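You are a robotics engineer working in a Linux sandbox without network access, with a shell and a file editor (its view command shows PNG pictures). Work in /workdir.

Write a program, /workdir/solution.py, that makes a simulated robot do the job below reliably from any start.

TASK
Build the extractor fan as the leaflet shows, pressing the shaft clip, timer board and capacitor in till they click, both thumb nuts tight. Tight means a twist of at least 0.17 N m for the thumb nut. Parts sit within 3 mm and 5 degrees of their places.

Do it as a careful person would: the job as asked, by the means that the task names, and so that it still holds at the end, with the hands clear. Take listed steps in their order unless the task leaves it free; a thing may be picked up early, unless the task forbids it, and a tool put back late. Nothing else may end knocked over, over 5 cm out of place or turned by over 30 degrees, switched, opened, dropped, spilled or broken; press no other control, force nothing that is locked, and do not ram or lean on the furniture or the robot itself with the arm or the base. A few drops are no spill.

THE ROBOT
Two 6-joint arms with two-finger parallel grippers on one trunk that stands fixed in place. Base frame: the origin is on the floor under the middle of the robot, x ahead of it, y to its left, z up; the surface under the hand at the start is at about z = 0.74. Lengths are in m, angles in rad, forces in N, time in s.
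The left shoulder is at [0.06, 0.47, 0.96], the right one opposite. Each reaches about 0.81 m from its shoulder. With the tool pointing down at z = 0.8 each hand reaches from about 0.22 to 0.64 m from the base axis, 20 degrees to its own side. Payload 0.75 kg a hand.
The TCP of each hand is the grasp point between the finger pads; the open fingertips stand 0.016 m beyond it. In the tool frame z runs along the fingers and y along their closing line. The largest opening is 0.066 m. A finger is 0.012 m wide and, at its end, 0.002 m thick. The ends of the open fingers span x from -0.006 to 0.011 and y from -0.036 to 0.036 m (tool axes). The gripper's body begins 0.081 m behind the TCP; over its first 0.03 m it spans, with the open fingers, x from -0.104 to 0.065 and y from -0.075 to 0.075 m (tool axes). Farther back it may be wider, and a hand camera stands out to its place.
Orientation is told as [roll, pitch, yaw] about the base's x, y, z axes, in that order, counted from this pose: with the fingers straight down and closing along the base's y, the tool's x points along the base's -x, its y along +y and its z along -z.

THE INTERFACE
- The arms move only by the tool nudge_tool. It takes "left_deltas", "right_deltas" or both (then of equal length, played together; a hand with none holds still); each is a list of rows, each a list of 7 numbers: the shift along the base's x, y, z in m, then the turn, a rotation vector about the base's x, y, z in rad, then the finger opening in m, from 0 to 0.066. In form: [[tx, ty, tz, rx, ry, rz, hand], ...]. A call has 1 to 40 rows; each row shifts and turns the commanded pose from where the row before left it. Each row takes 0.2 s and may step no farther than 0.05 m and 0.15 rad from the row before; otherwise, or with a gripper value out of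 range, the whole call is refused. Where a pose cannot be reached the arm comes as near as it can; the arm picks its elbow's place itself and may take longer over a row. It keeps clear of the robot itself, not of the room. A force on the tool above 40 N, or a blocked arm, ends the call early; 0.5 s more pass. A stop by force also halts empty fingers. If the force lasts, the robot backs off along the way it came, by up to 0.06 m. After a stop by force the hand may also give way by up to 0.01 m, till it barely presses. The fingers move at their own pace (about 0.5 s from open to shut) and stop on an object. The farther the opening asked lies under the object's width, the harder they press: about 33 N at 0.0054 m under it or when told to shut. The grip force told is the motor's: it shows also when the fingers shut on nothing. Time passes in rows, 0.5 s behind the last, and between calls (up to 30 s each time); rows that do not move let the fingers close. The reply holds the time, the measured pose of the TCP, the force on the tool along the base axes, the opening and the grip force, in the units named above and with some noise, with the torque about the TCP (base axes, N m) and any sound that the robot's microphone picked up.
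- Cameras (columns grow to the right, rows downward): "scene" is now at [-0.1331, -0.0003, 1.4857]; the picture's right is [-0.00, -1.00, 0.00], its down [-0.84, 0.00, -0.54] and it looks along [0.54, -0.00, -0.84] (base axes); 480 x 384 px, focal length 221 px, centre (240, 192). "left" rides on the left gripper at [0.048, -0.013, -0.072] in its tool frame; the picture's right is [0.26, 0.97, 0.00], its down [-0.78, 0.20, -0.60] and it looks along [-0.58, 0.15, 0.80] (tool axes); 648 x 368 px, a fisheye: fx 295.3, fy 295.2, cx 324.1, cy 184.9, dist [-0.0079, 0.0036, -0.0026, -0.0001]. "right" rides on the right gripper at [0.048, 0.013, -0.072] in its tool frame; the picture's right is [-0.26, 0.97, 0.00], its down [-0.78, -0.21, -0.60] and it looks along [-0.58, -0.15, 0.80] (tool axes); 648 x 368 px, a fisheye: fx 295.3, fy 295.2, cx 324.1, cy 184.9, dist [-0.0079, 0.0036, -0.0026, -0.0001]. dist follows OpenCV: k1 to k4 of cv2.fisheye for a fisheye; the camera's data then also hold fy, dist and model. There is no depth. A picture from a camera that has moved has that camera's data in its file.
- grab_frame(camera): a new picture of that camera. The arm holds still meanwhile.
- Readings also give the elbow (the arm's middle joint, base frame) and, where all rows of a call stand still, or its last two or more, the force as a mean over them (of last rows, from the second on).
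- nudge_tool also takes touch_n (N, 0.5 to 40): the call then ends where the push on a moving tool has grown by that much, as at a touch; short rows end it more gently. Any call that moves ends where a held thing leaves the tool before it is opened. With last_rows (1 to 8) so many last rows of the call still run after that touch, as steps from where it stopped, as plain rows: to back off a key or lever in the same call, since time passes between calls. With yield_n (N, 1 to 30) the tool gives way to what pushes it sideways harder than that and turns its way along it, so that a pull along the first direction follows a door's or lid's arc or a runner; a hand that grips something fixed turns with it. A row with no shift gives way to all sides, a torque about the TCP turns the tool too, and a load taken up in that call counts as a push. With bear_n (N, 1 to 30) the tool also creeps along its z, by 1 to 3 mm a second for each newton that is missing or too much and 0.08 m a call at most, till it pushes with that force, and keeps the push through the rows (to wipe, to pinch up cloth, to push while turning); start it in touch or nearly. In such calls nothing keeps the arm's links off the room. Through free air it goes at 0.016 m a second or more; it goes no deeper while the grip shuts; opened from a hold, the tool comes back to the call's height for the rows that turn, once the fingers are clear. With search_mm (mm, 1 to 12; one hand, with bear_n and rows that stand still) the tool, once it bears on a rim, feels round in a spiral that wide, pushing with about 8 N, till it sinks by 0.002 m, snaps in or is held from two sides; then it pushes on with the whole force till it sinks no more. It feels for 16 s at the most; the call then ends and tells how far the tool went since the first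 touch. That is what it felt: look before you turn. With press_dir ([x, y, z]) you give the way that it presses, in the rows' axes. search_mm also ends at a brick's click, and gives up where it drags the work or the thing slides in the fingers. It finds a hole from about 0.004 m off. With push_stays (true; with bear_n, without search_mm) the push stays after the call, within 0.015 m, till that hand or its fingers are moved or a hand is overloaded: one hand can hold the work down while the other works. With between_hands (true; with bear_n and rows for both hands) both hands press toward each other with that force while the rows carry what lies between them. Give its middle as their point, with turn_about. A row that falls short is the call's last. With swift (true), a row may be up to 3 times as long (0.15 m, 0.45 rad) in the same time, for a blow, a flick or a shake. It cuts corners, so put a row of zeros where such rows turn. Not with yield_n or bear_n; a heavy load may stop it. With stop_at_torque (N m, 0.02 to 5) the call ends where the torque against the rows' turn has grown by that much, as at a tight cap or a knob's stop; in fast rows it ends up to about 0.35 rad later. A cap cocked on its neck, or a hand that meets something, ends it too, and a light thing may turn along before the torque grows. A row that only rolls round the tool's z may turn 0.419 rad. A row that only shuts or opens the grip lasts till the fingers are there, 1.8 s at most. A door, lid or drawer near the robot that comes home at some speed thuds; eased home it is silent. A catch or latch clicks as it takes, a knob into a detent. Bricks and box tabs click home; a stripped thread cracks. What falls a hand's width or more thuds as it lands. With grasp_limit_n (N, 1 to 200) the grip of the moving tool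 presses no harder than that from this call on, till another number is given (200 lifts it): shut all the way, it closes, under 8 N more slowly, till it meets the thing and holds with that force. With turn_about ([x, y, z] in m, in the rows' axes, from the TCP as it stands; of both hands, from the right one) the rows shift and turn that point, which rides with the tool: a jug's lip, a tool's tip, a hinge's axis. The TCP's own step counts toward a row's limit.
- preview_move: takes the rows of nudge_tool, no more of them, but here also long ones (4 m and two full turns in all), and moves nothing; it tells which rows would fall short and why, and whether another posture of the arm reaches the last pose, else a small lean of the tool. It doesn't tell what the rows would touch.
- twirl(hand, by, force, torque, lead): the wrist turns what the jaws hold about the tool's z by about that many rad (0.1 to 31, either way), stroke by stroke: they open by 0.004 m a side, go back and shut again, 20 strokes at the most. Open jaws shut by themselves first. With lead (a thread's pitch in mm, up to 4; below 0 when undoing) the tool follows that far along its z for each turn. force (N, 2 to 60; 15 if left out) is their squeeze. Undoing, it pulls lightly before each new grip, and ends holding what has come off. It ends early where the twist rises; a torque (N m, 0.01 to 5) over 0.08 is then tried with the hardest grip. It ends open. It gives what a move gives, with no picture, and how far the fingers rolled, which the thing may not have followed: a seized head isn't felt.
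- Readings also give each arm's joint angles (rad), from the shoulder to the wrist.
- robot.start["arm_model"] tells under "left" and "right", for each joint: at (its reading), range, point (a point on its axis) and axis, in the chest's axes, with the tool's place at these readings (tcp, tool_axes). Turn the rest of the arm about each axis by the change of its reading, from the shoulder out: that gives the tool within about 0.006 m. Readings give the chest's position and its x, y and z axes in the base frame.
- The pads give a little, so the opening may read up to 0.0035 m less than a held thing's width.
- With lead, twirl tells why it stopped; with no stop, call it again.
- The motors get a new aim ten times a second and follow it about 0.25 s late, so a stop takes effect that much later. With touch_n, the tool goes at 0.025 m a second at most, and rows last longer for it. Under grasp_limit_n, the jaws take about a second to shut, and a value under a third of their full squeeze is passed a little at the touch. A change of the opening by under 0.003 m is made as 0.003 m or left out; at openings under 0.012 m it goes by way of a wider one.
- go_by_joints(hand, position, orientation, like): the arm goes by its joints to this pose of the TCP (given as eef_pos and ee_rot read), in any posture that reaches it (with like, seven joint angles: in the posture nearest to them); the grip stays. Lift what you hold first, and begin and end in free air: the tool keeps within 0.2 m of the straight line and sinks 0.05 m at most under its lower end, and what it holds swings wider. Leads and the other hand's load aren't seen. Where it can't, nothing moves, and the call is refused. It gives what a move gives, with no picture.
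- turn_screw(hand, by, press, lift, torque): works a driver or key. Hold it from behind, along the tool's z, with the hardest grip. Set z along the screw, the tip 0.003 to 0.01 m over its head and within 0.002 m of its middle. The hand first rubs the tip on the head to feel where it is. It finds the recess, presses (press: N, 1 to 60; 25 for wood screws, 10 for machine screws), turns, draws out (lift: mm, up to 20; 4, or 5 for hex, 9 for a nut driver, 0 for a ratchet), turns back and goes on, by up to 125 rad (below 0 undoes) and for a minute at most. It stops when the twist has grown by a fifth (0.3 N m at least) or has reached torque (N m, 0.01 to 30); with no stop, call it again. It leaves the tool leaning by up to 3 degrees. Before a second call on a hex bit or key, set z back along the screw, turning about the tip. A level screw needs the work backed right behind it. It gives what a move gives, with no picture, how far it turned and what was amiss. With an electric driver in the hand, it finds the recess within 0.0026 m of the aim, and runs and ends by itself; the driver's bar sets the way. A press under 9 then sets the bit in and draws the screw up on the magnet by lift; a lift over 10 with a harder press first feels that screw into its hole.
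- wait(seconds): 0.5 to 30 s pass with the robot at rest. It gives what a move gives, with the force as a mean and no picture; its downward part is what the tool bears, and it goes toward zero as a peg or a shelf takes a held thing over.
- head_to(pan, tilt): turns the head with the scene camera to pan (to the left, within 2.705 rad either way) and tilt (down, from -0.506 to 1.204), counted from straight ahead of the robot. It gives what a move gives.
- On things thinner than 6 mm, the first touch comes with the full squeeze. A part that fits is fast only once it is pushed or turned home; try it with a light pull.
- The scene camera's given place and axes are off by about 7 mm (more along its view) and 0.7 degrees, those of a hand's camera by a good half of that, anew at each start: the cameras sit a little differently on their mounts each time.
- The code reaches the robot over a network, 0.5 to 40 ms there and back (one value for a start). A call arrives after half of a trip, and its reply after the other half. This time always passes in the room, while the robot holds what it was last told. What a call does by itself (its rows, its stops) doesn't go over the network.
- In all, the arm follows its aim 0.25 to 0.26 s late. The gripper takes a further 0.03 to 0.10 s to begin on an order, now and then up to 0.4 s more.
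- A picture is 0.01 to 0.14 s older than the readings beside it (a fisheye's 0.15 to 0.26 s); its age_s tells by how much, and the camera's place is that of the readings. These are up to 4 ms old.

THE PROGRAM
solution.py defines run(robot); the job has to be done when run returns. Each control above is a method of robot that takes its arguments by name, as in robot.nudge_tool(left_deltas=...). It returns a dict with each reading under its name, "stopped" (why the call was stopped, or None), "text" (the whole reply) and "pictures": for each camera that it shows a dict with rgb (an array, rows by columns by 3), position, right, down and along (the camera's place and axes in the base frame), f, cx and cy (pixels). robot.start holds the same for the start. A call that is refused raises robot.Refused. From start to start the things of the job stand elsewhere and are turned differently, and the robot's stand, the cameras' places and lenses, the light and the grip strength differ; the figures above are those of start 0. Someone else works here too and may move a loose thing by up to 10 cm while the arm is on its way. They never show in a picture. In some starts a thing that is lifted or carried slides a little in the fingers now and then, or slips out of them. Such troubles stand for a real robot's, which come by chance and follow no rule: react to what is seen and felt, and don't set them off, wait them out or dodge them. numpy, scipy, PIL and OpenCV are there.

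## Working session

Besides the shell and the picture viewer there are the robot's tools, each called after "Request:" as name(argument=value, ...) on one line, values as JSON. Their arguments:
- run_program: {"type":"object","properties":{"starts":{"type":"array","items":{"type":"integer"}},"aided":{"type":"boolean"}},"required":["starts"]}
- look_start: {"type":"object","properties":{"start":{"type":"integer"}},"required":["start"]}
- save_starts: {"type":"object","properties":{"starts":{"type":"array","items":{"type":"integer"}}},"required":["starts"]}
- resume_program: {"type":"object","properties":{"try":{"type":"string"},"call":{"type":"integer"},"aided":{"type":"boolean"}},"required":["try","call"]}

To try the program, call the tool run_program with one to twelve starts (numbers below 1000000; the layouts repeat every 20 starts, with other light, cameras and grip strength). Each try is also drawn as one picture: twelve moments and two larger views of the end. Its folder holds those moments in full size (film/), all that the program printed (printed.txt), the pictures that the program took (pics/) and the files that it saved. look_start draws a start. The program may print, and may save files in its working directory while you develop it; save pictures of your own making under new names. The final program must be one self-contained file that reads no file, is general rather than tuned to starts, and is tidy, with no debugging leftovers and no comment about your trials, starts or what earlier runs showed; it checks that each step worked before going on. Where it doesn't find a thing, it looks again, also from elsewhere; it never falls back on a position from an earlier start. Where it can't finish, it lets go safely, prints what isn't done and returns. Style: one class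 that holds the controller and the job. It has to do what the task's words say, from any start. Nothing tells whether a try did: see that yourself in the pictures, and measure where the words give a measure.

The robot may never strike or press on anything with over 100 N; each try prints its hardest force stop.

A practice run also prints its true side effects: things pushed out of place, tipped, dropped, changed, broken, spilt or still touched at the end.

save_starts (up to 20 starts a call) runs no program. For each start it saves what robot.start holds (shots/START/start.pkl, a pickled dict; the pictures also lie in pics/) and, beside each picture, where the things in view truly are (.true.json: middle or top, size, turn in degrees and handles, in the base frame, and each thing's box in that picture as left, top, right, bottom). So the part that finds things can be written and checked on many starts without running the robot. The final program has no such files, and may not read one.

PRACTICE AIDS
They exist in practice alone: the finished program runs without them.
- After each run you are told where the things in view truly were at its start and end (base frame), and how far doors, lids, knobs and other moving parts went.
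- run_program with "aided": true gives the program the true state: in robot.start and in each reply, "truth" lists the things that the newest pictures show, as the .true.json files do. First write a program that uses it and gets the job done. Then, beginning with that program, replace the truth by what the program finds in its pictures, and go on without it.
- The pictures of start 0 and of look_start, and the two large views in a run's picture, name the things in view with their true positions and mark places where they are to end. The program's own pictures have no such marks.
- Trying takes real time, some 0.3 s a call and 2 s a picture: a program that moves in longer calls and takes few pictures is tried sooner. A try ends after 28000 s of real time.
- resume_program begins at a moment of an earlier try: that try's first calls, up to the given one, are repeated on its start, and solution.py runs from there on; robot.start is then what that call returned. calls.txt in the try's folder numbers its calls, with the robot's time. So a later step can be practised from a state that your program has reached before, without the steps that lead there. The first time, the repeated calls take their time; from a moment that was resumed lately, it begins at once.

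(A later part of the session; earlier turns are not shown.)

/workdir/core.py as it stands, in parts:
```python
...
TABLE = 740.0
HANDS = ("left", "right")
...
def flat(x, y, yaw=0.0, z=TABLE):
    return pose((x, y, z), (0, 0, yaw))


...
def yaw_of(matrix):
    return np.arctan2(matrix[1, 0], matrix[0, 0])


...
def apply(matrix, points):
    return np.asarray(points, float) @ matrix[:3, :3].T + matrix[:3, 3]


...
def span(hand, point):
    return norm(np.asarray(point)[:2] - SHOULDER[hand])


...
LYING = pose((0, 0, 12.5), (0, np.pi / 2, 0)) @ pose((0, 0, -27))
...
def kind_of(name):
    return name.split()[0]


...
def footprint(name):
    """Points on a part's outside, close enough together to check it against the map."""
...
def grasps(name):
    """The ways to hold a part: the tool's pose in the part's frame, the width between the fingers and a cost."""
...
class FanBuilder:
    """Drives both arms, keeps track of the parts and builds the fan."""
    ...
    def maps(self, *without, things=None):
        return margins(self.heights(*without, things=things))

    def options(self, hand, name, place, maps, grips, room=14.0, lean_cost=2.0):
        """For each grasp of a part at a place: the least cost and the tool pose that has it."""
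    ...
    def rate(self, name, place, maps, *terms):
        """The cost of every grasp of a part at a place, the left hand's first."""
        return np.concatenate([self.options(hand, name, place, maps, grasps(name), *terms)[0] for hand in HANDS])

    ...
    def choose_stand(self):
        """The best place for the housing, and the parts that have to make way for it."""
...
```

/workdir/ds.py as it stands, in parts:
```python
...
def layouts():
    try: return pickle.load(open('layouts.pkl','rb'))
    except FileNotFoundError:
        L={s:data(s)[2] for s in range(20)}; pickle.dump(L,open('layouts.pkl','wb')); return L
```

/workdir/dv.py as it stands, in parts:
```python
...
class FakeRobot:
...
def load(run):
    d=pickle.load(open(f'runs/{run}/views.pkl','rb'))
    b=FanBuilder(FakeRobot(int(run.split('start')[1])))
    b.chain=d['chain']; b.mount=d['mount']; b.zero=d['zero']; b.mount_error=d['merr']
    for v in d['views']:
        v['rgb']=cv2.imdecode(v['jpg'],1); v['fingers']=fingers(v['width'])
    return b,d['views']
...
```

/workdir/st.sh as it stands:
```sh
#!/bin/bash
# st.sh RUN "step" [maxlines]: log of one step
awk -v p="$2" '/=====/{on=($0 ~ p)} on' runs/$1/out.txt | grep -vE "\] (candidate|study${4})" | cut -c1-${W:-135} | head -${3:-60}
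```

```bash
cd /workdir && W=230 ./st.sh 027_start8 "fasten nut 2" 70 | grep -v "\] \(lower\|bear\)" ; grep -n "^\[649" runs/027_start8/out.txt | cut -c1-400
```

```text
[786 1343s] ===== fasten nut 2
[786 1343s] route nut 2 left 0 1.94 [221.73  86.91 814.56] True
[789 1355s] spot nut 2 [-0.57 -0.11  0.16] [ 0.01  0.   -0.  ] found 52 match 0.87
[791 1356s] spot nut 2 [ 0.08 -0.04  0.02] [-0.01  0.01 -0.  ] found 47 match 0.78
[797 1364s] grip nut 2 22.9 29.3 [ 2.59 -0.23  1.02 -0.    0.01 -0.  ]
[799 1366s] hold nut 2 [0.39 0.57 0.79] [ 0.05  0.45 -0.05] found 32 match 0.67 slid [ 1.1   0.5  -0.37] [ 0.03  2.46 -0.04] found 35 match 0.72
[799 1366s] inhand nut 2 below tcp 11.35 tilt 1 1.02 err [ 0.    0.   -0.48] w 22.9
[801 1373s] hold nut 2 [0.47 0.52 0.64] [-0.01  0.2  -0.04] found 24 match 0.50 slid [ 1.26  0.39 -0.1 ] [ 0.02 -1.61 -0.03] found 28 match 0.55
[801 1373s] inhand nut 2 below tcp 9.91 tilt 1 0.77 err [-3.97 -4.45 -1.71] w 22.9
[801 1373s] spot cover [-2.06 -2.33  0.68] [-0.05 -0.02  0.04] found 88 match 0.81
[809 1381s] hold nut 2 [0.38 0.49 0.66] [ 0.    0.28 -0.04] found 25 match 0.52 slid [ 1.2   0.38 -0.04] [ 0.   -1.81 -0.03] found 28 match 0.55
[809 1381s] inhand nut 2 below tcp 9.05 tilt 1 0.97 err [-1.92 -2.23 -2.64] w 22.9
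[809 1381s] spot cover [-0.35 -0.05 -0.17] [ 0.04 -0.02 -0.14] found 66 match 0.85
[817 1392s] inserted nut 2 [0. 0. 0.] -0.21
[820 1396s] pressed nut 2 -0.45 False
[824 1401s] spot cover [1.21 0.47 0.18] [ 0.05 -0.01  0.2 ] found 83 match 0.83
[824 1401s] spot nut 2 [-0.91 -0.49  0.09] [ 0.24 -0.14  0.  ] found 37 match 0.61
[824 1401s] seated nut 2 [-0.81 -1.11 -0.32] 0.15
[826 1404s] spot cover [0.79 1.53 1.18] [ 0.26 -0.03 -0.08] found 270 match 0.83
[834 1413s] brace left 0.75 0.59 22.2 [ 0.27 -0.36 -1.53]
[837 1421s] spot cover [-2.21  0.44  1.76] [-0.33  0.47 -0.2 ] found 232 match 0.82
[853 1445s] turn nut 2 1.1 1.1 0.01 22.0 [0.82 0.97 0.94] [1.59, 0.48, 11.43]
[854 1448s] turn nut 2 2.2 0.0 -0.02 22.0 [2.59 1.23 0.46] [0.54, 0.94, 10.35]
[855 1450s] turn nut 2 3.3 -1.1 0.02 22.0 [ 3.4  -0.06 -0.23] [0.35, -0.24, 9.47]
[863 1466s] turn nut 2 4.4 1.1 0.06 22.4 [-0.16  4.07  2.15] [-0.63, -0.65, 7.27]
[871 1478s] turn nut 2 5.5 1.1 0.06 22.0 [1.34 2.46 5.83] [0.0, -0.25, 6.91]
[872 1481s] turn nut 2 6.6 0.0 0.03 22.0 [2.09 3.04 5.49] [0.93, 0.43, 8.55]
[878 1493s] tightened nut 2 [0.02 0.06 0.06] 0.06
[880 1494s] spot cover [ 3.77  1.92 -2.34] [ 0.39 -0.43 -0.29] found 274 match 0.83
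[880 1494s] spot nut 2 [-0.08 -0.2   0.67] [-0.81  1.01  0.01] found 53 match 0.88
[880 1494s] seated nut 2 [-0.21 -0.28  0.68] 1.3
[884 1507s] spot cover [0.09 0.14 0.55] [ 0.1  -0.03 -0.01] found 272 match 0.84
[893 1517s] brace left 1.03 0.58 22.2 [ 0.8  -0.16  0.71]
[896 1524s] spot cover [-7.05  2.93  1.44] [-0.35  0.58 -2.69] found 192 match 0.78
[907 1541s]   !! nudge_tool None ["right hand out of reach, approached as far as the arm can: row 1 (row 1: the arm would meet the robot's body; short by 0.013 m and 0.017 rad)"]
[908 1542s]   !! nudge_tool None ["right hand out of reach, approached as far as the arm can: row 1 (row 1: the arm would meet the robot's body; short by 0.025 m and 0.052 rad)"]
[909 1542s]   !! nudge_tool None ["right hand out of reach, approached as far as the arm can: row 1 (row 1: the arm would meet the robot's body; short by 0.026 m and 0.052 rad)"]
[910 1543s]   !! nudge_tool None ["right hand out of reach, approached as far as the arm can: row 1 (row 1: the arm would meet the robot's body; short by 0.027 m and 0.052 rad)"]
[911 1545s] slipped 0.0
[915 1551s] tightened nut 2 [0.02 0.06 0.06] 0.06
[917 1552s] spot cover [ 0.2  -3.17 -1.72] [ 0.27 -0.53  0.07] found 261 match 0.80
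[917 1552s] spot nut 2 [ 0.05 -0.36  0.55] [-0.95  0.85  0.  ] found 49 match 0.82
[917 1552s] seated nut 2 [-0.05 -0.47  0.56] 1.27
[921 1565s] spot cover [-0.37 -0.04  0.25] [0.07 0.01 0.01] found 273 match 0.84
[926 1571s] brace left 1.08 0.59 22.2 [ 0.15  0.58 -0.09]
[928 1577s]   !! nudge_tool None ['right hand out of reach, approached as far as the arm can: row 21 (row 21: joint 2 at its end (1 is at the shoulder); short by 0.038 m and 0.017 rad)']
[929 1579s]   !! nudge_tool None ['right hand out of reach, approached as far as the arm can: row 7 (row 7: the arm is stretched; short by 0.027 m and 0.017 rad)']
[931 1581s] spot cover [-2.14  8.95  0.72] [-0.22  0.3  -2.67] found 267 match 0.79
[932 1584s]   !! nudge_tool None ['right hand out of reach, approached as far as the arm can: row 11 (row 11: the arm is stretched; short by 0.001 m and 0.14 rad)']
[933 1585s]   !! nudge_tool None ['right hand out of reach, approached as far as the arm can: row 2 (row 2: joint 2 at its end (1 is at the shoulder); short by 0.003 m and 0.14 rad)']
[942 1595s]   !! nudge_tool None ['right hand out of reach, approached as far as the arm can: row 5 (row 5: joint 2 at its end (1 is at the shoulder); short by 0.003 m and 0.105 rad)']
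[943 1596s]   !! nudge_tool None ['right hand out of reach, approached as far as the arm can: row 1 (row 1: the arm is stretched; short by 0.006 m and 0.052 rad)']
[944 1597s]   !! nudge_tool None ['right hand out of reach, approached as far as the arm can: row 3 (row 3: joint 2 at its end (1 is at the shoulder); short by 0.012 m and 0.035 rad)']
[947 1603s] turn nut 2 7.7 1.1 0.11 22.2 [-5.55 -6.43  9.26] [-0.99, -2.19, 5.07]
[949 1605s]   !! nudge_tool None ["right hand out of reach, approached as far as the arm can: row 2 (row 2: the arm would meet the robot's body; short by 0.012 m and 0.087 rad)"]
[950 1606s]   !! nudge_tool None ["right hand out of reach, approached as far as the arm can: row 1 (row 1: the arm would meet the robot's body; short by 0.016 m and 0.105 rad)"]
[951 1607s]   !! nudge_tool None ["right hand out of reach, approached as far as the arm can: row 1 (row 1: the arm would meet the robot's body; short by 0.018 m and 0.105 rad)"]
[952 1608s]   !! nudge_tool None ["right hand out of reach, approached as far as the arm can: row 1 (row 1: the arm would meet the robot's body; short by 0.015 m and 0.105 rad)"]
[953 1608s]   !! nudge_tool None ["right hand out of reach, approached as far as the arm can: row 1 (row 1: the arm would meet the robot's body; short by 0.017 m and 0.105 rad)"]
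[955 1611s]   !! nudge_tool None ['right hand out of reach, approached as far as the arm can: row 5 (row 5: joint 2 at its end (1 is at the shoulder); short by 0.006 m and 0.14 rad)']
[963 1623s] turn nut 2 8.8 1.1 0.23 22.0 [-1.4  -2.9  -1.94] [1.16, 1.13, 8.64]
[965 1625s]   !! nudge_tool None ["right hand out of reach, approached as far as the arm can: row 1 (row 1: the arm would meet the robot's body; short by 0.012 m and 0.052 rad)"]
[969 1632s] tightened nut 2 [0.06 0.11 0.   0.23] 0.23
[971 1633s] spot cover [-0.55 -2.17 -0.9 ] [ 0.16 -0.39 -1.21] found 259 match 0.81
482:[649 1072s]   !! nudge_tool None ["right hand out of reach, approached as far as the arm can: row 25 (row 25: the arm would meet the robot's body; short by 0.007 m and 0.0 rad)"]
```

```bash
cd /workdir && W=200 ./st.sh 027_start15 "install board" 90; cat src/a_geom.py | sed -n 95,230p
```

```text
[415 683s] ===== install board
[415 683s] route board left 3 3.02 [247.97 141.   746.14] True
[417 686s] spot board [ 0.3   3.44 -0.17] [ 0.76 -0.95 -0.26] found 51 match 0.55
[421 690s] spot board [-0.26  0.43 -0.28] [ 0.07 -0.09 -0.19] found 58 match 0.64
[427 697s] grip board 0.7 30.0 [-0.37  0.62 -0.64 -0.    0.    0.  ]
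[429 699s] hold board [ 0.08  0.26 -0.15] [ 0.07 -0.03  0.09] found 33 match 0.69 slid [ 0.38  0.05 -1.3 ] [ 0.02 -0.36  0.02] found 33 match 0.69
[429 699s] inhand board below tcp 30.86 tilt 1 1.46 err [ 0.    0.   -0.97] w 0.7
[431 704s] hold board [-0.01  0.17 -0.14] [ 0.05 -0.03  0.02] found 28 match 0.59 slid [ 0.17  0.03 -0.93] [-0.01 -0.25 -0.01] found 28 match 0.59
[431 704s] inhand board below tcp 30.55 tilt 1 0.55 err [ 0.51  0.46 -1.2 ] w 0.7
[431 704s] spot housing [-0.13 -0.01  0.04] [ 0.08 -0.07 -0.05] found 202 match 0.82
[439 713s] hold board [ 0.14  0.25 -0.11] [-0.01  0.03  0.07] found 20 match 0.42 slid [-2.91 -0.05 -1.63] [ 0.02 -1.84 -0.05] found 29 match 0.64
[439 713s] SLID board
[439 713s] inhand board below tcp 30.64 tilt 1 2.1 err [ 1.28 -3.55  0.93] w 0.7
[439 713s] spot housing [-0.02 -0.39  0.13] [ 0.01 -0.02  0.1 ] found 144 match 0.84
[444 719s] lower [-0.05 -0.79 14.24] [-0.85, 1.57, 0.49]
[445 721s] lower [ 0.24  0.29 11.76] [-0.12, 1.54, 5.84]
[446 722s] bear 6.0 [ 0.46 -0.1   9.51] [-0.51, 2.41, 9.03]
[447 724s] bear 10 [0.34 0.29 9.66] [1.78, -2.25, 6.18]
[448 725s] bear 10 [ 0.17 -0.56  9.48] [0.2, 0.39, 9.8]
[449 726s] inserted board [0. 0. 0.] 9.48
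[450 728s] bear 6.0 [ 0.22 -0.02  9.26] [1.17, -2.82, 3.68]
[451 730s] bear 12.0 [ 0.13 -0.21  9.24] [0.05, 0.01, 10.49]
[452 731s] bear 18.0 [0.04 0.01 9.24] [2.3, -3.59, 13.76]
[453 733s] bear 20 [ 0.68 -1.34  8.25] [2.07, -3.15, 16.06]
[454 734s] bear 20 [ 0.19 -0.84  8.14] [3.02, -5.36, 13.29]
[456 737s] bear 6.0 [-0.78  2.56  7.78] [0.7, -1.47, -0.07]
[457 738s] bear 12.0 [ 0.09 -0.82  5.59] [-0.07, -0.18, 11.57]
[458 740s] bear 18.0 [-0.03 -0.41  5.66] [1.65, -3.13, 12.53]
[459 742s] bear 24.0 [ 0.4  -0.81  5.29] [-0.59, 1.09, 24.48]
[460 743s] bear 26 [ 0.29 -0.62  5.21] [3.08, -4.75, 20.72]
[461 744s] bear 26 [ 0.19 -0.52  5.22] [2.97, -5.79, 20.15]
[462 746s] pressed board 5.22 False
[466 750s] spot housing [-0.9   1.07 -0.09] [ 0.04  0.08 -0.33] found 269 match 0.83
[466 750s] spot board [-1.85 -0.58 -0.1 ] [ 0.51 -0.91 -1.5 ] found 33 match 0.36
[466 750s] seated board [1.98 0.95 5.13] 0.91
[468 756s] spot housing [0.2  0.15 0.07] [ 0.1  -0.04 -0.08] found 247 match 0.86
[476 766s] lower [0.01 0.55 8.4 ] [-0.78, 0.5, 4.28]
[477 767s] bear 6.0 [ 0.23 -0.01  6.25] [-0.82, 1.39, 5.37]
[478 769s] bear 12.0 [0.18 0.13 6.33] [1.01, -1.35, 8.96]
[479 770s] bear 18.0 [0.44 0.09 6.34] [-1.03, 2.27, 21.41]
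[480 772s] bear 24.0 [0.39 0.32 6.35] [1.49, -1.97, 21.36]
[481 773s] bear 30.0 [0.66 0.21 6.44] [-1.26, 3.91, 34.34]
[482 775s] bear 31 [0.64 0.18 6.36] [0.3, -0.06, 34.84]
[483 776s] bear 31 [0.74 0.18 6.36] [-0.36, -0.19, 35.07]
[484 778s] tamped board 6.36 False
[488 783s] spot housing [-1.43  2.31 -0.02] [-0.02 -0.03 -1.03] found 241 match 0.87
[496 793s] lower [-0.43 -0.07  8.59] [-1.11, 1.23, 2.28]
[497 794s] lower [ 0.91 -1.31  8.15] [-0.35, 0.5, 4.37]
[498 796s] bear 6.0 [ 0.34 -0.6   6.11] [0.3, -1.22, 2.52]
[499 797s] bear 12.0 [ 0.48 -0.45  6.08] [0.57, -0.74, 9.22]
[500 799s] bear 18.0 [ 0.55 -0.4   6.1 ] [1.06, -1.52, 17.83]
[501 800s] bear 24.0 [ 0.68 -0.14  6.1 ] [2.65, -2.47, 22.32]
[502 802s] bear 30.0 [ 0.68 -0.17  6.18] [-0.2, 1.48, 32.33]
[503 803s] bear 31 [ 0.78 -0.17  6.09] [1.26, -1.03, 33.96]
[504 805s] bear 31 [ 0.68 -0.17  6.09] [2.24, -1.51, 33.61]
[505 806s] tamped board 6.09 False
[507 809s] FAILED the board does not click
[508 814s] cpu 106.74
    return np.arctan2(away[1], away[0])


def span(hand, point):
    return norm(np.asarray(point)[:2] - SHOULDER[hand])


def nearest_hand(point):
    return min(HANDS, key=lambda hand: span(hand, point))


def upright(hand, point, spin):
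    return tool_at(point, bearing(hand, point) + spin)


def postures(hand, tools):
    """The elbow-up joint angles for many tool poses, and how far the wrist is then from the shoulder."""
    side = 1 if hand == "left" else -1
    x, y, z = (tools[:, :3, 3] - HAND_LENGTH * tools[:, :3, 2] - np.r_[SHOULDER[hand], SHOULDER_HEIGHT]).T
    swing, slope, far = np.arctan2(y, x), np.arctan2(np.hypot(x, y), z), norm([x, y, z], axis=0)
    upper, lower = (np.arccos(np.clip((a * a + far * far - b * b) / (2 * a * far), -1, 1))
                    for a, b in ((UPPER_ARM, FOREARM), (FOREARM, UPPER_ARM)))
    forearm = Rotation.from_euler("ZY", np.c_[swing, slope + lower]).as_matrix()
    wrist = forearm.transpose(0, 2, 1) @ tools[:, :3, :3]
    return np.c_[-side * swing, slope - upper - ELBOW_OFFSET, upper + lower + ELBOW_OFFSET,
                 -side * np.arctan2(wrist[:, 1, 2], wrist[:, 0, 2]), np.arccos(wrist[:, 2, 2].clip(-1, 1)),
                 -side * np.arctan2(wrist[:, 2, 1], -wrist[:, 2, 0])], far


def strain(hand, tools):
    """How awkward tool poses are for an arm; infinite where it can't take them safely."""
    joints, far = postures(hand, tools)
    swing, shoulder, elbow, roll, pitch, spin = joints.T
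    fine = (far < REACH) & (np.abs(swing) < 1.9) & (shoulder > -0.7) & (shoulder < 1.19) & (elbow < 2.6) \
        & (np.abs(roll) < 1.3) & (pitch > 0.15) & (pitch < 2.08) & (np.abs(spin) < 2.9)
    cost = ((far - 570).clip(0) / 28) ** 2 + 0.03 * spin ** 2 + 2 * (np.abs(spin) - 2.4).clip(0) + 0.3 * roll ** 2 \
        + 2 * (0.6 - pitch).clip(0) + 12 * (shoulder - 1.09).clip(0)
    return np.where(fine, cost, np.inf)


def effort(hand, tools):
    """The strain at tool poses and on the way up from them."""
    every = tools.reshape(-1, 4, 4)
    return ((strain(hand, every) + strain(hand, raised(every, 45))) / 2).reshape(tools.shape[:-2])


def within_reach(hand, tool):
    """The pose, drawn toward the shoulder if the arm is too short for it."""
    away = tool[:3, 3] - HAND_LENGTH * tool[:3, 2] - np.r_[SHOULDER[hand], SHOULDER_HEIGHT]
    excess = norm(away[:2]) - np.sqrt((REACH - 1) ** 2 - away[2] ** 2)
    return pose(np.r_[-max(excess, 0) * away[:2] / norm(away[:2]), 0]) @ tool


def circle(radius, z=0.0, centre=(0, 0), count=16, start=0.0, end=360.0):
    angle = np.radians(start + (np.arange(count) + 0.5) / count * (end - start))
    return np.c_[centre[0] + radius * np.cos(angle), centre[1] + radius * np.sin(angle), np.full(count, z)]


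def corners(xs, ys, zs):
    return np.array([(x, y, z) for x in xs for y in ys for z in zs], float)


def solid(*points):
    """The convex hull of the points: its bounding planes and its corners."""
    hull = ConvexHull(np.vstack(points))
    return np.unique(np.round(hull.equations, 5), axis=0), hull.points[hull.vertices]


def box(xs, ys, zs):
    return solid(corners(xs, ys, zs))


def drum(radius, low, high, centre=(0, 0)):
    return solid(circle(radius, low, centre, 20), circle(radius, high, centre, 20))


def tube(inner, outer, low, high, centre=(0, 0), start=0, end=360):
    return [solid(*[circle(r, z, centre, 2, a - 7.5, a + 22.5) for r in (inner, outer) for z in (low, high)])
            for a in range(start, end, 15)]


def hidden(points, eye, solids, margin=-0.4):
    """Which points have one of the solids between them and the eye."""
    covered = np.zeros(len(points), bool)
    for planes, _ in solids:
        here = points @ planes[:, :3].T + planes[:, 3] - margin
        slope = (eye - points) @ planes[:, :3].T + 1e-9
        cross = -here / slope
        enter = np.where(slope < 0, cross, 0).max(1).clip(0)
        leave = np.where(slope > 0, cross, 1).min(1).clip(None, 1)
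        covered |= enter < leave
    return covered


# ---------------------------------------------------------------- pictures

def project(lens, points):
    """Pixels of points given in the axes of a fisheye camera."""
    fx, fy, cx, cy, k1, k2, k3, k4 = lens
    radius = np.hypot(points[..., 0], points[..., 1]) + 1e-9
    angle = np.arctan2(radius, points[..., 2])
    square = angle * angle
    scale = angle * (1 + square * (k1 + square * (k2 + square * (k3 + square * k4)))) / radius
    return np.stack([fx * scale * points[..., 0] + cx, fy * scale * points[..., 1] + cy], -1)


def rays(lens, pixels):
    fx, fy, cx, cy, k1, k2, k3, k4 = lens
    x, y = (pixels[..., 0] - cx) / fx, (pixels[..., 1] - cy) / fy
    bent = angle = np.hypot(x, y) + 1e-9
    for _ in range(4):
        square = angle * angle
        angle = bent / (1 + square * (k1 + square * (k2 + square * (k3 + square * k4))))
    return np.stack([np.sin(angle) * x / bent, np.sin(angle) * y / bent, np.cos(angle)], -1)


def sample(image, pixels):
    count = pixels.size // 2
    grid = np.zeros((count + -count % 1024, 2), np.float32)
    grid[:count] = pixels.reshape(-1, 2)
    values = cv2.remap(image, grid.reshape(-1, 1024, 2), None, cv2.INTER_LINEAR, borderMode=cv2.BORDER_REPLICATE)
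    return values.reshape((-1,) + image.shape[2:])[:count].reshape(pixels.shape[:-1] + image.shape[2:])


def in_frame(lens, pixels, border=4):
    u, v = pixels[..., 0], pixels[..., 1]
    inside = (u > border) & (u < 647 - border) & (v > border) & (v < 367 - border)
    return inside & (np.hypot(u - lens[2], v - lens[3]) < 316 - border)


def features(rgb):
    """Brightness and two colour contrasts; edges are looked for in these."""
    red, green, blue = cv2.split(np.sqrt(rgb.astype(np.float32) + 6) * 22)
    colour = cv2.GaussianBlur(cv2.merge([red - blue, green - (red + blue) / 2]), (0, 0), 0.7)
    return np.dstack([(red + green + blue) / 3, colour * 1.2])
```

```bash
cd /workdir && cat ds.py | head -40; cat t45.py; cat t46.py; ls runs/027_start11; sed -n 1,95p src/a_geom.py
```

```text
"dataset helpers: survey runs of all 20 layouts"
from dv import *
NAMES={'fan housing':'housing','draught flap':'flap','rubber motor mount':'mount','fan motor':'motor','blue impeller':'impeller','grey inlet ring':'ring','round lint filter':'filter','grille cover':'cover','red shaft clip':'clip','timer board':'board','capacitor':'capacitor','thumb nut':'nut','small slotted holder':'holder'}
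def runof(s): return f'015_start{s}' if s<10 else f'016_start{s}'
def true_where(views):
    W={}
    for v in views:
        for t in v['truth']:
            n=NAMES.get(t['name'])
            if not n: continue
            c=np.array(t['centre'])*1000; yaw=np.radians(t['yaw'])
            T=flat(c[0],c[1],yaw,750. if n in('flap','board') else TABLE)
            if n=='housing': T=T@pose((0,-11.5,0))
            if n=='capacitor': T=T@pose(turn=(0,0,np.pi))@LYING
            if n=='board': T=T@pose((-5.5,0,0),(0,0.02,0))
            if n=='nut': n='nut 1' if 'nut 1' not in W or norm(W['nut 1'][:2,3]-T[:2,3])<5 else 'nut 2'
            W.setdefault(n,T)
    return W
def data(s):
    b,V=load(runof(s)); st=pickle.load(open(f'runs/{runof(s)}/state60.pkl','rb'))
    b.sightings=st['sightings']; return b,V,true_where(V)
def layouts():
    try: return pickle.load(open('layouts.pkl','rb'))
    except FileNotFoundError:
        L={s:data(s)[2] for s in range(20)}; pickle.dump(L,open('layouts.pkl','wb')); return L
from ds import *
L=layouts(); s=int(sys.argv[1])
b=FanBuilder(FakeRobot(s)); b.where=dict(L[s]); b.note=lambda *a:None
for n,T in b.where.items(): print(n,apply(T,footprint(n).mean(0))[:2].round(),round(np.degrees(yaw_of(T))), *( [] if n=='holder' else ['pick %.1f free %.1f'%(b.rate(n,T,b.maps(n)).min(),b.rate(n,T,b.maps(things={})).min())]))
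for st in ((295,30,-90),(315,30,165),(315,60,-120)):
    stand=flat(st[0],st[1],np.radians(st[2])); things={**b.where,'housing':stand}; print(st,[n for n in b.where if n!='housing' and b.crowded(n,stand[None])[0]])
    for name in SEATS:
        maps=b.maps(name,things=things); pick,seat=b.rate(name,things.pop(name),maps),b.rate_seat(name,stand@pose(SEATS[name][0]),maps)
        print('   %s %.1f %.1f both %.1f'%(name[:5],pick.min(),seat.min(),(pick+seat).min()),end='')
    print([b.nut_work(n,stand[None]).min() for n in NUTS])
from ds import *
L=layouts()
for s in range(20):
    b=FanBuilder(FakeRobot(s)); b.where=dict(L[s]); n='capacitor'; T=b.where[n]; c=apply(T,(0,0,27)); G=grasps(n)
    h=min(HANDS,key=lambda h:span(h,c)); ax=T[:3,2]; rel=np.degrees(wrap(np.arctan2(ax[1],ax[0])-bearing(h,c)))
    out=[]
    for maps in (b.maps(n),b.maps(things={})):
        R=[b.options(h,n,T,maps,G) for h in HANDS]; C=np.array([r[0] for r in R]); i,k=np.unravel_index(C.argmin(),C.shape); tool=R[i][1][k]
        J,far=postures(HANDS[i],tool[None]); out.append(f'{HANDS[i][0]} g{k} w{G[k][1]} cost {C.min():.1f} lean {lean_of(tool):.2f} sh {J[0,1]:.2f} far {far[0]:.0f}')
    print(s,c[:2].round(),round(span(h,c)),'rel',round(rel),*out,sep=' | ')
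calls.txt
film
film.png
out.txt
pics
printed.txt
solution.py
state0.pkl
state62.pkl
views.pkl
"""Builds the extractor fan. All lengths are in mm and all poses are 4x4 matrices in the base frame."""
from functools import cache

import cv2
import numpy as np
from scipy.optimize import least_squares
from scipy.sparse.csgraph import dijkstra
from scipy.spatial import ConvexHull
from scipy.spatial.transform import Rotation

TABLE = 740.0
HANDS = ("left", "right")
OTHER = {"left": "right", "right": "left"}
SHOULDER = {"left": np.array([60.0, 470.0]), "right": np.array([60.0, -470.0])}
SHOULDER_HEIGHT, UPPER_ARM, ELBOW_OFFSET, FOREARM, HAND_LENGTH, REACH = 960.0, 305.8, 0.196, 300.0, 199.8, 598.0
TOOL_DOWN = np.diag([-1.0, 1.0, -1.0, 1.0])
JOINTS = [0, 1, 3, 4, 5, 6]
STIFFNESS = np.array([200.0, 200.0, 260.0, 55.0, 55.0, 55.0]) * 1000
OPEN = 66.0
TIP = 16.0
inv = np.linalg.inv
norm = np.linalg.norm


# ---------------------------------------------------------------- geometry

def pose(shift=(0, 0, 0), turn=(0, 0, 0)):
    """The pose that turns by a rotation vector and then shifts."""
    matrix = np.eye(4)
    matrix[:3, :3] = cv2.Rodrigues(np.array(turn, float))[0]
    matrix[:3, 3] = shift
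    return matrix


def flat(x, y, yaw=0.0, z=TABLE):
    return pose((x, y, z), (0, 0, yaw))


def raised(matrix, height):
    return pose((0, 0, height)) @ matrix


def turn_of(matrix):
    return Rotation.from_matrix(matrix[:3, :3]).as_rotvec()


def twist_of(matrix):
    return np.r_[matrix[:3, 3], turn_of(matrix)]


def yaw_of(matrix):
    return np.arctan2(matrix[1, 0], matrix[0, 0])


def tilt_of(matrix):
    return np.arccos(np.clip(matrix[2, 2], -1, 1))


def apply(matrix, points):
    return np.asarray(points, float) @ matrix[:3, :3].T + matrix[:3, 3]


def wrap(angle):
    return (angle + np.pi) % (2 * np.pi) - np.pi


def between(first, second, share):
    """The pose a share of the way from the first to the second."""
    matrix = pose(turn=share * turn_of(second @ inv(first))) @ first
    matrix[:3, 3] = first[:3, 3] + share * (second[:3, 3] - first[:3, 3])
    return matrix


def straight(start, end, pace):
    """Poses along a straight line, no more than pace apart."""
    count = int(max(norm(end[:3, 3] - start[:3, 3]) / pace, norm(turn_of(end @ inv(start))) / 0.1)) + 1
    return [between(start, end, (i + 1) / count) for i in range(count)]


def lean_of(tool):
    return np.arccos(np.clip(-tool[..., 2, 2], -1, 1))


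def heading_of(tool):
    return np.arctan2(-tool[0, 1], tool[1, 1])


def tool_at(point, heading, lean=0.0):
    """A tool pose whose camera looks toward heading and whose fingers lean that way."""
    return pose(point, (0, 0, heading)) @ pose(turn=(0, -lean, 0)) @ TOOL_DOWN


def bearing(hand, point):
    away = np.asarray(point)[:2] - SHOULDER[hand]
    return np.arctan2(away[1], away[0])
```

```bash
cd /workdir && cat dv.py | head -50; cat > t49.py <<'E'
from ds import *
import time
run,n=sys.argv[1],sys.argv[2]
st=pickle.load(open(f'runs/{run}/state{n}.pkl','rb'))
b=FanBuilder(FakeRobot(int(run.split('start')[1]))); b.where=st['where']; b.note=lambda *a:print(*a)
for n,T in b.where.items(): print(n,apply(T,footprint(n).mean(0))[:2].round(),round(np.degrees(yaw_of(T))), *( [] if n=='holder' else ['pick %.1f free %.1f'%(b.rate(n,T,b.maps(n)).min(),b.rate(n,T,b.maps(things={})).min())]))
try: b.choose_stand()
except Exception as e: print(e)
E
python3 t49.py 027_start11 62
```

```text
"dev helpers for offline work"
import pickle,sys,json,glob,cv2,numpy as np
from core import *
import core
np.set_printoptions(precision=2,suppress=True,linewidth=200)
class FakeRobot:
    def __init__(s,start): s.start=pickle.load(open(f'shots/{start%20}/start.pkl','rb'))
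def load(run):
    d=pickle.load(open(f'runs/{run}/views.pkl','rb'))
    b=FanBuilder(FakeRobot(int(run.split('start')[1])))
    b.chain=d['chain']; b.mount=d['mount']; b.zero=d['zero']; b.mount_error=d['merr']
    for v in d['views']:
        v['rgb']=cv2.imdecode(v['jpg'],1); v['fingers']=fingers(v['width'])
    return b,d['views']
def feat(v):
    if 'features' not in v: v['features']=features(v['rgb']); v['tints'],v['shown']=tints(v)
    return v
def overlay(v,items,scale=2,crop=None,blockers=()):
    im=cv2.resize(v['rgb'][...,::-1],None,fx=scale,fy=scale,interpolation=cv2.INTER_CUBIC)
    allp=[]
    for k,(shape,place) in enumerate(items):
        e=visible_edges(v,shape,place,blockers)
        p=project(v['lens'],apply(inv(v['camera']),e[:,:3])); allp.append(p)
        for u in (p+0.5)*scale-0.5: cv2.circle(im,(int(u[0]*16),int(u[1]*16)),12,[(0,0,255),(0,255,0),(255,0,255)][k%3],-1,cv2.LINE_AA,4)
    if crop is not None:
        c=np.vstack(allp).mean(0)*scale if crop is not None and len(np.vstack(allp)) else np.array([324,184])*scale
        im=cv2.getRectSubPix(im,(crop[0],crop[1]),(float(c[0]),float(c[1])))
    return im[::-1,::-1]
def montage(ims,cols,name='pics/m.png'):
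    h=max(i.shape[0] for i in ims); w=max(i.shape[1] for i in ims)
    rows=(len(ims)+cols-1)//cols; M=np.zeros((rows*h,cols*w,3),np.uint8)
    for k,i in enumerate(ims): M[k//cols*h:k//cols*h+i.shape[0],k%cols*w:k%cols*w+i.shape[1]]=i
    cv2.imwrite(name,M)
def ortho(v,T,z,xr,yr,s=4,grid=10):
    xs=np.arange(xr[0],xr[1],1/s); ys=np.arange(yr[1],yr[0],-1/s); X,Y=np.meshgrid(xs,ys)
    P=apply(inv(v['camera'])@T,np.dstack([X,Y,np.full_like(X,z)]).reshape(-1,3)); u=project(v['lens'],P).reshape(X.shape+(2,)).astype(np.float32)
    im=cv2.remap(v['rgb'][...,::-1].copy(),u,None,cv2.INTER_CUBIC)
    if grid:
        for x in range(int(np.ceil(xr[0]/grid))*grid,int(xr[1]),grid):
            for y in range(int(np.ceil(yr[0]/grid))*grid,int(yr[1]),grid): cv2.circle(im,(int((x-xr[0])*s),int((yr[1]-y)*s)),3 if x==0 or y==0 else 1,(0,0,255),-1)
    return im
def show(run,ns,scale=0.9,cols=2,crop=None,name='pics/m.png'):
    b,V=load(run); ims=[]
    for v in V:
        if v['n'] in ns:
            im=np.ascontiguousarray(overlay(v,[(SHAPES[kind_of(n)],T) for n,T in v.get('fits',[])],scale,crop if v.get('fits') else None) if v.get('fits') or not crop else cv2.getRectSubPix(overlay(v,[],scale),crop,(324*scale,184*scale)))
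            cv2.putText(im,str(v['n']),(3,15),0,.55,(0,255,255),2); ims.append(im)
    montage(ims,cols,name)
if __name__=='__main__':
    a=sys.argv; show(a[1],eval(a[2]),*map(eval,a[3:]))
housing [508. 232.] 15 pick 0.0 free 0.0
cover [ 598. -203.] 86 pick 0.1 free 0.1
board [ 448. -154.] 174 pick 0.1 free 0.0
flap [ 424. -169.] -10 pick 0.0 free 0.0
ring [293. 431.] 0 pick 0.2 free 0.2
impeller [313. 247.] 0 pick 0.0 free 0.0
filter [ 326. -232.] 0 pick 0.0 free 0.0
capacitor [637. -12.] -82 pick inf free inf
mount [277. -36.] 0 pick 0.0 free 0.0
clip [486.  43.] 0 pick 0.1 free 0.1
nut 1 [535. 499.] 0 pick 0.0 free 0.0
nut 2 [510. 373.] 0 pick 0.0 free 0.0
motor [330. 152.] 0 pick 0.0 free 0.0
holder [ 439. -162.] -64
stand [511.02 221.17] 15.470991088924709 [] inf [inf inf inf inf inf inf inf inf inf inf inf inf inf inf inf inf inf inf inf inf inf inf inf inf inf inf inf inf inf inf inf inf inf inf inf inf inf inf inf inf]
there is no place for the housing at which the hands can fit every part
```

```bash
cd /workdir && cat > t50.py <<'E'
from ds import *
L=layouts()
b=FanBuilder(FakeRobot(0)); print(b.chain['right']['range'].T)
far={}
for s in range(20):
    for n,T in L[s].items():
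        c=apply(T,footprint(n).mean(0)); far.setdefault(kind_of(n),[]).append(round(min(span(h,c) for h in HANDS)))
for n,v in far.items(): print(n,sorted(v)[-6:], 'min',min(v))
b.where={}; maps=b.maps()
for n in ('capacitor','motor','mount','impeller','clip','ring','filter','cover','nut 1','housing','flap','board'):
    out=[]
    for phi in (range(0,180,15) if n in('capacitor','flap','board') else range(0,360,45) if n=='housing' else (0,7)):
        for d in range(800,500,-4):
            a=0.66; T=flat(60+d*np.cos(a),-470+d*np.sin(a),a+np.radians(phi),750 if n in('flap','board') else TABLE)
            if n=='capacitor': T=T@LYING
            if np.isfinite(b.options('right',n,T,maps,grasps(n))[0].min()): break
        out.append(d)
    print(n,out)
E
python3 t50.py
```

```text
[[-3.05 -1.82  0.03 -3.05 -1.83 -3.05]
 [ 3.05  1.22  3.11  3.05  2.2   3.05]]
housing [638, 648, 651, 662, 664, 665] min 381
flap [557, 557, 562, 601, 611, 618] min 435
mount [562, 639, 663, 663, 680, 687] min 221
motor [530, 548, 550, 552, 586, 664] min 290
impeller [446, 447, 458, 492, 549, 624] min 274
ring [610, 633, 634, 661, 675, 691] min 248
filter [466, 469, 499, 511, 522, 572] min 299
cover [671, 679, 682, 691, 735, 737] min 491
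clip [612, 652, 661, 671, 672, 710] min 302
board [583, 590, 591, 614, 630, 645] min 465
capacitor [623, 641, 691, 702, 707, 731] min 294
nut [641, 641, 660, 691, 697, 708] min 214
holder [571, 574, 577, 608, 621, 633] min 451
capacitor [744, 744, 740, 740, 732, 724, 732, 724, 732, 740, 740, 744]
motor [740, 740]
mount [732, 736]
impeller [732, 728]
clip [728, 728]
ring [732, 728]
filter [732, 728]
cover [740, 744]
nut 1 [732, 728]
housing [672, 752, 740, 724, 708, 724, 740, 752]
flap [736, 728, 712, 684, 652, 616, 588, 616, 652, 684, 712, 728]
board [588, 612, 652, 684, 712, 728, 732, 728, 712, 684, 652, 612]
```

```bash
cd /workdir && for r in 027_start15 027_start8; do grep -B7 -A4 "SLID \(imp\|clip\)" runs/$r/out.txt | grep -E "hold|inhand|SLID|grip" | cut -c1-190; echo; done; grep -l SLID runs/02*/out.txt; W=200 ./st.sh 027_start5 "install flap" 40 | grep -v "candidate\|lower\|bear"
```

```text
[317 551s] grip impeller 14.0 30.3 [-0.21 -0.2  -0.54 -0.   -0.   -0.  ]
[319 553s] hold impeller [0.02 0.1  0.02] [ 0.09 -0.1  -0.  ] found 112 match 0.79 slid [0.02 0.1  0.02] [ 0.1 -0.1 -0. ] found 111 match 0.79
[319 553s] inhand impeller below tcp 10.39 tilt 0 0.06 err [ 0.    0.   -0.66] w 14.0
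[321 558s] hold impeller [-0.03 -0.01  3.29] [ 0.19 -0.25  0.  ] found 105 match 0.72 slid [-0.03  0.03  3.59] [ 0.09 -0.33  0.  ] found 107 match 0.74
[321 558s] inhand impeller below tcp 15.12 tilt 0 0.47 err [ 0.56 -0.62  0.8 ] w 14.0
[328 566s] hold impeller [0.01 0.1  2.14] [-0.11 -0.5   0.  ] found 79 match 0.54 slid [-0.04  0.03  3.5 ] [ 0.07 -0.41  0.  ] found 108 match 0.75
[328 566s] SLID impeller
[328 566s] inhand impeller below tcp 15.71 tilt 0 0.27 err [ 1.36 -0.28  1.17] w 14.0

[349 627s] grip clip 13.4 30.0 [ 0.73 -0.76 -1.5   0.01  0.    0.  ]
[351 629s] hold clip [-0.48  0.41 -0.84] [-0.04 -0.1  -0.01] found 12 match 0.59 slid [ 0.64  0.41 -2.37] [-0.05 -4.44 -0.01] found 16 match 0.79
[351 629s] inhand clip below tcp 13.56 tilt 1 0.56 err [0.  0.  0.4] w 13.4
[354 640s] hold clip [-0.39 -0.   -0.42] [-0.   -0.12  0.  ] found 6 match 0.31 slid [ 0.7   0.36 -2.67] [-0.04 -3.15 -0.01] found 16 match 0.79
[354 640s] SLID clip
[354 640s] inhand clip below tcp 10.55 tilt 1 3.92 err [-0.47  0.61 -0.74] w 13.4
[362 648s] hold clip [-0.04  0.16 -0.25] [-0.02  0.07 -0.  ] found 15 match 0.74 slid [ 0.31  0.12 -1.  ] [-0.   -0.38 -0.  ] found 15 match 0.77
[362 648s] inhand clip below tcp 9.41 tilt 3 0.32 err [-0.17  0.4  -1.51] w 13.4

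runs/024_start5/out.txt
runs/024_start7/out.txt
runs/024_start8/out.txt
runs/027_start15/out.txt
runs/027_start8/out.txt
[224 449s] ===== install flap
[224 449s] route flap right 10 2.15 [396.08  42.29 744.76] True
[227 459s] spot flap [-2.31 -9.29  0.05] [ 0.51 -0.33  3.92] found 38 match 0.43
[231 463s] spot flap [-0.07 -0.73  0.  ] [ 0.02 -0.    0.06] found 28 match 0.32
[237 470s] grip flap 0.0 23.7 [-0.4  -0.14 -1.07 -0.   -0.   -0.  ]
[239 472s] hold flap [-0.    0.02  0.  ] [-0.02 -0.01 -0.01] found 0 match 0.01 slid [-0.71  0.03  0.08] [-0.03 -9.83  0.02] found 4 match 0.10
[239 472s] LOST flap
[241 475s] found again flap [-10.4   17.24  10.02]
[241 475s] route flap right 10 3.16 [396.08  42.29 744.76] True
[243 485s] spot flap [-0.08  1.51 -0.01] [-0.35 -0.63  0.51] found 70 match 0.81
[245 486s] spot flap [ 0.02  0.11 -0.07] [-0.12 -0.15 -0.25] found 68 match 0.78
[251 494s] grip flap 1.7 33.5 [-1.2  -0.22  0.63 -0.   -0.01  0.  ]
[253 496s] hold flap [-0.17  0.18  0.2 ] [ 0.4  -0.05  0.49] found 41 match 0.81 slid [-0.84 -0.15  3.12] [0.33 0.27 0.3 ] found 43 match 0.83
[253 496s] inhand flap below tcp 36.67 tilt 1 0.88 err [ 0.    0.   -0.28] w 1.7
[255 503s] hold flap [-0.17  0.25  0.13] [0.32 0.11 0.25] found 30 match 0.60 slid [-2.42 -0.02  0.49] [0.14 2.36 0.14] found 35 match 0.70
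[255 503s] inhand flap below tcp 40.22 tilt 1 1.29 err [-0.54 -1.03  3.38] w 1.7
[255 503s] spot housing [-0.61 -0.98 -0.46] [-0.08 -0.03  0.23] found 149 match 0.92
[263 512s] hold flap [-0.04  0.39  0.14] [0.15 0.29 0.03] found 42 match 0.83 slid [-0.18  0.2   3.48] [-0.01  1.42  0.09] found 46 match 0.86
[263 512s] inhand flap below tcp 41.04 tilt 0 0.76 err [-1.36 -1.31  4.14] w 1.7
[263 512s] spot housing [-1.14 -1.81 -0.12] [ 0.03  0.07 -0.72] found 147 match 0.86
[285 543s] inserted flap [0. 0. 0.] 27.1
```

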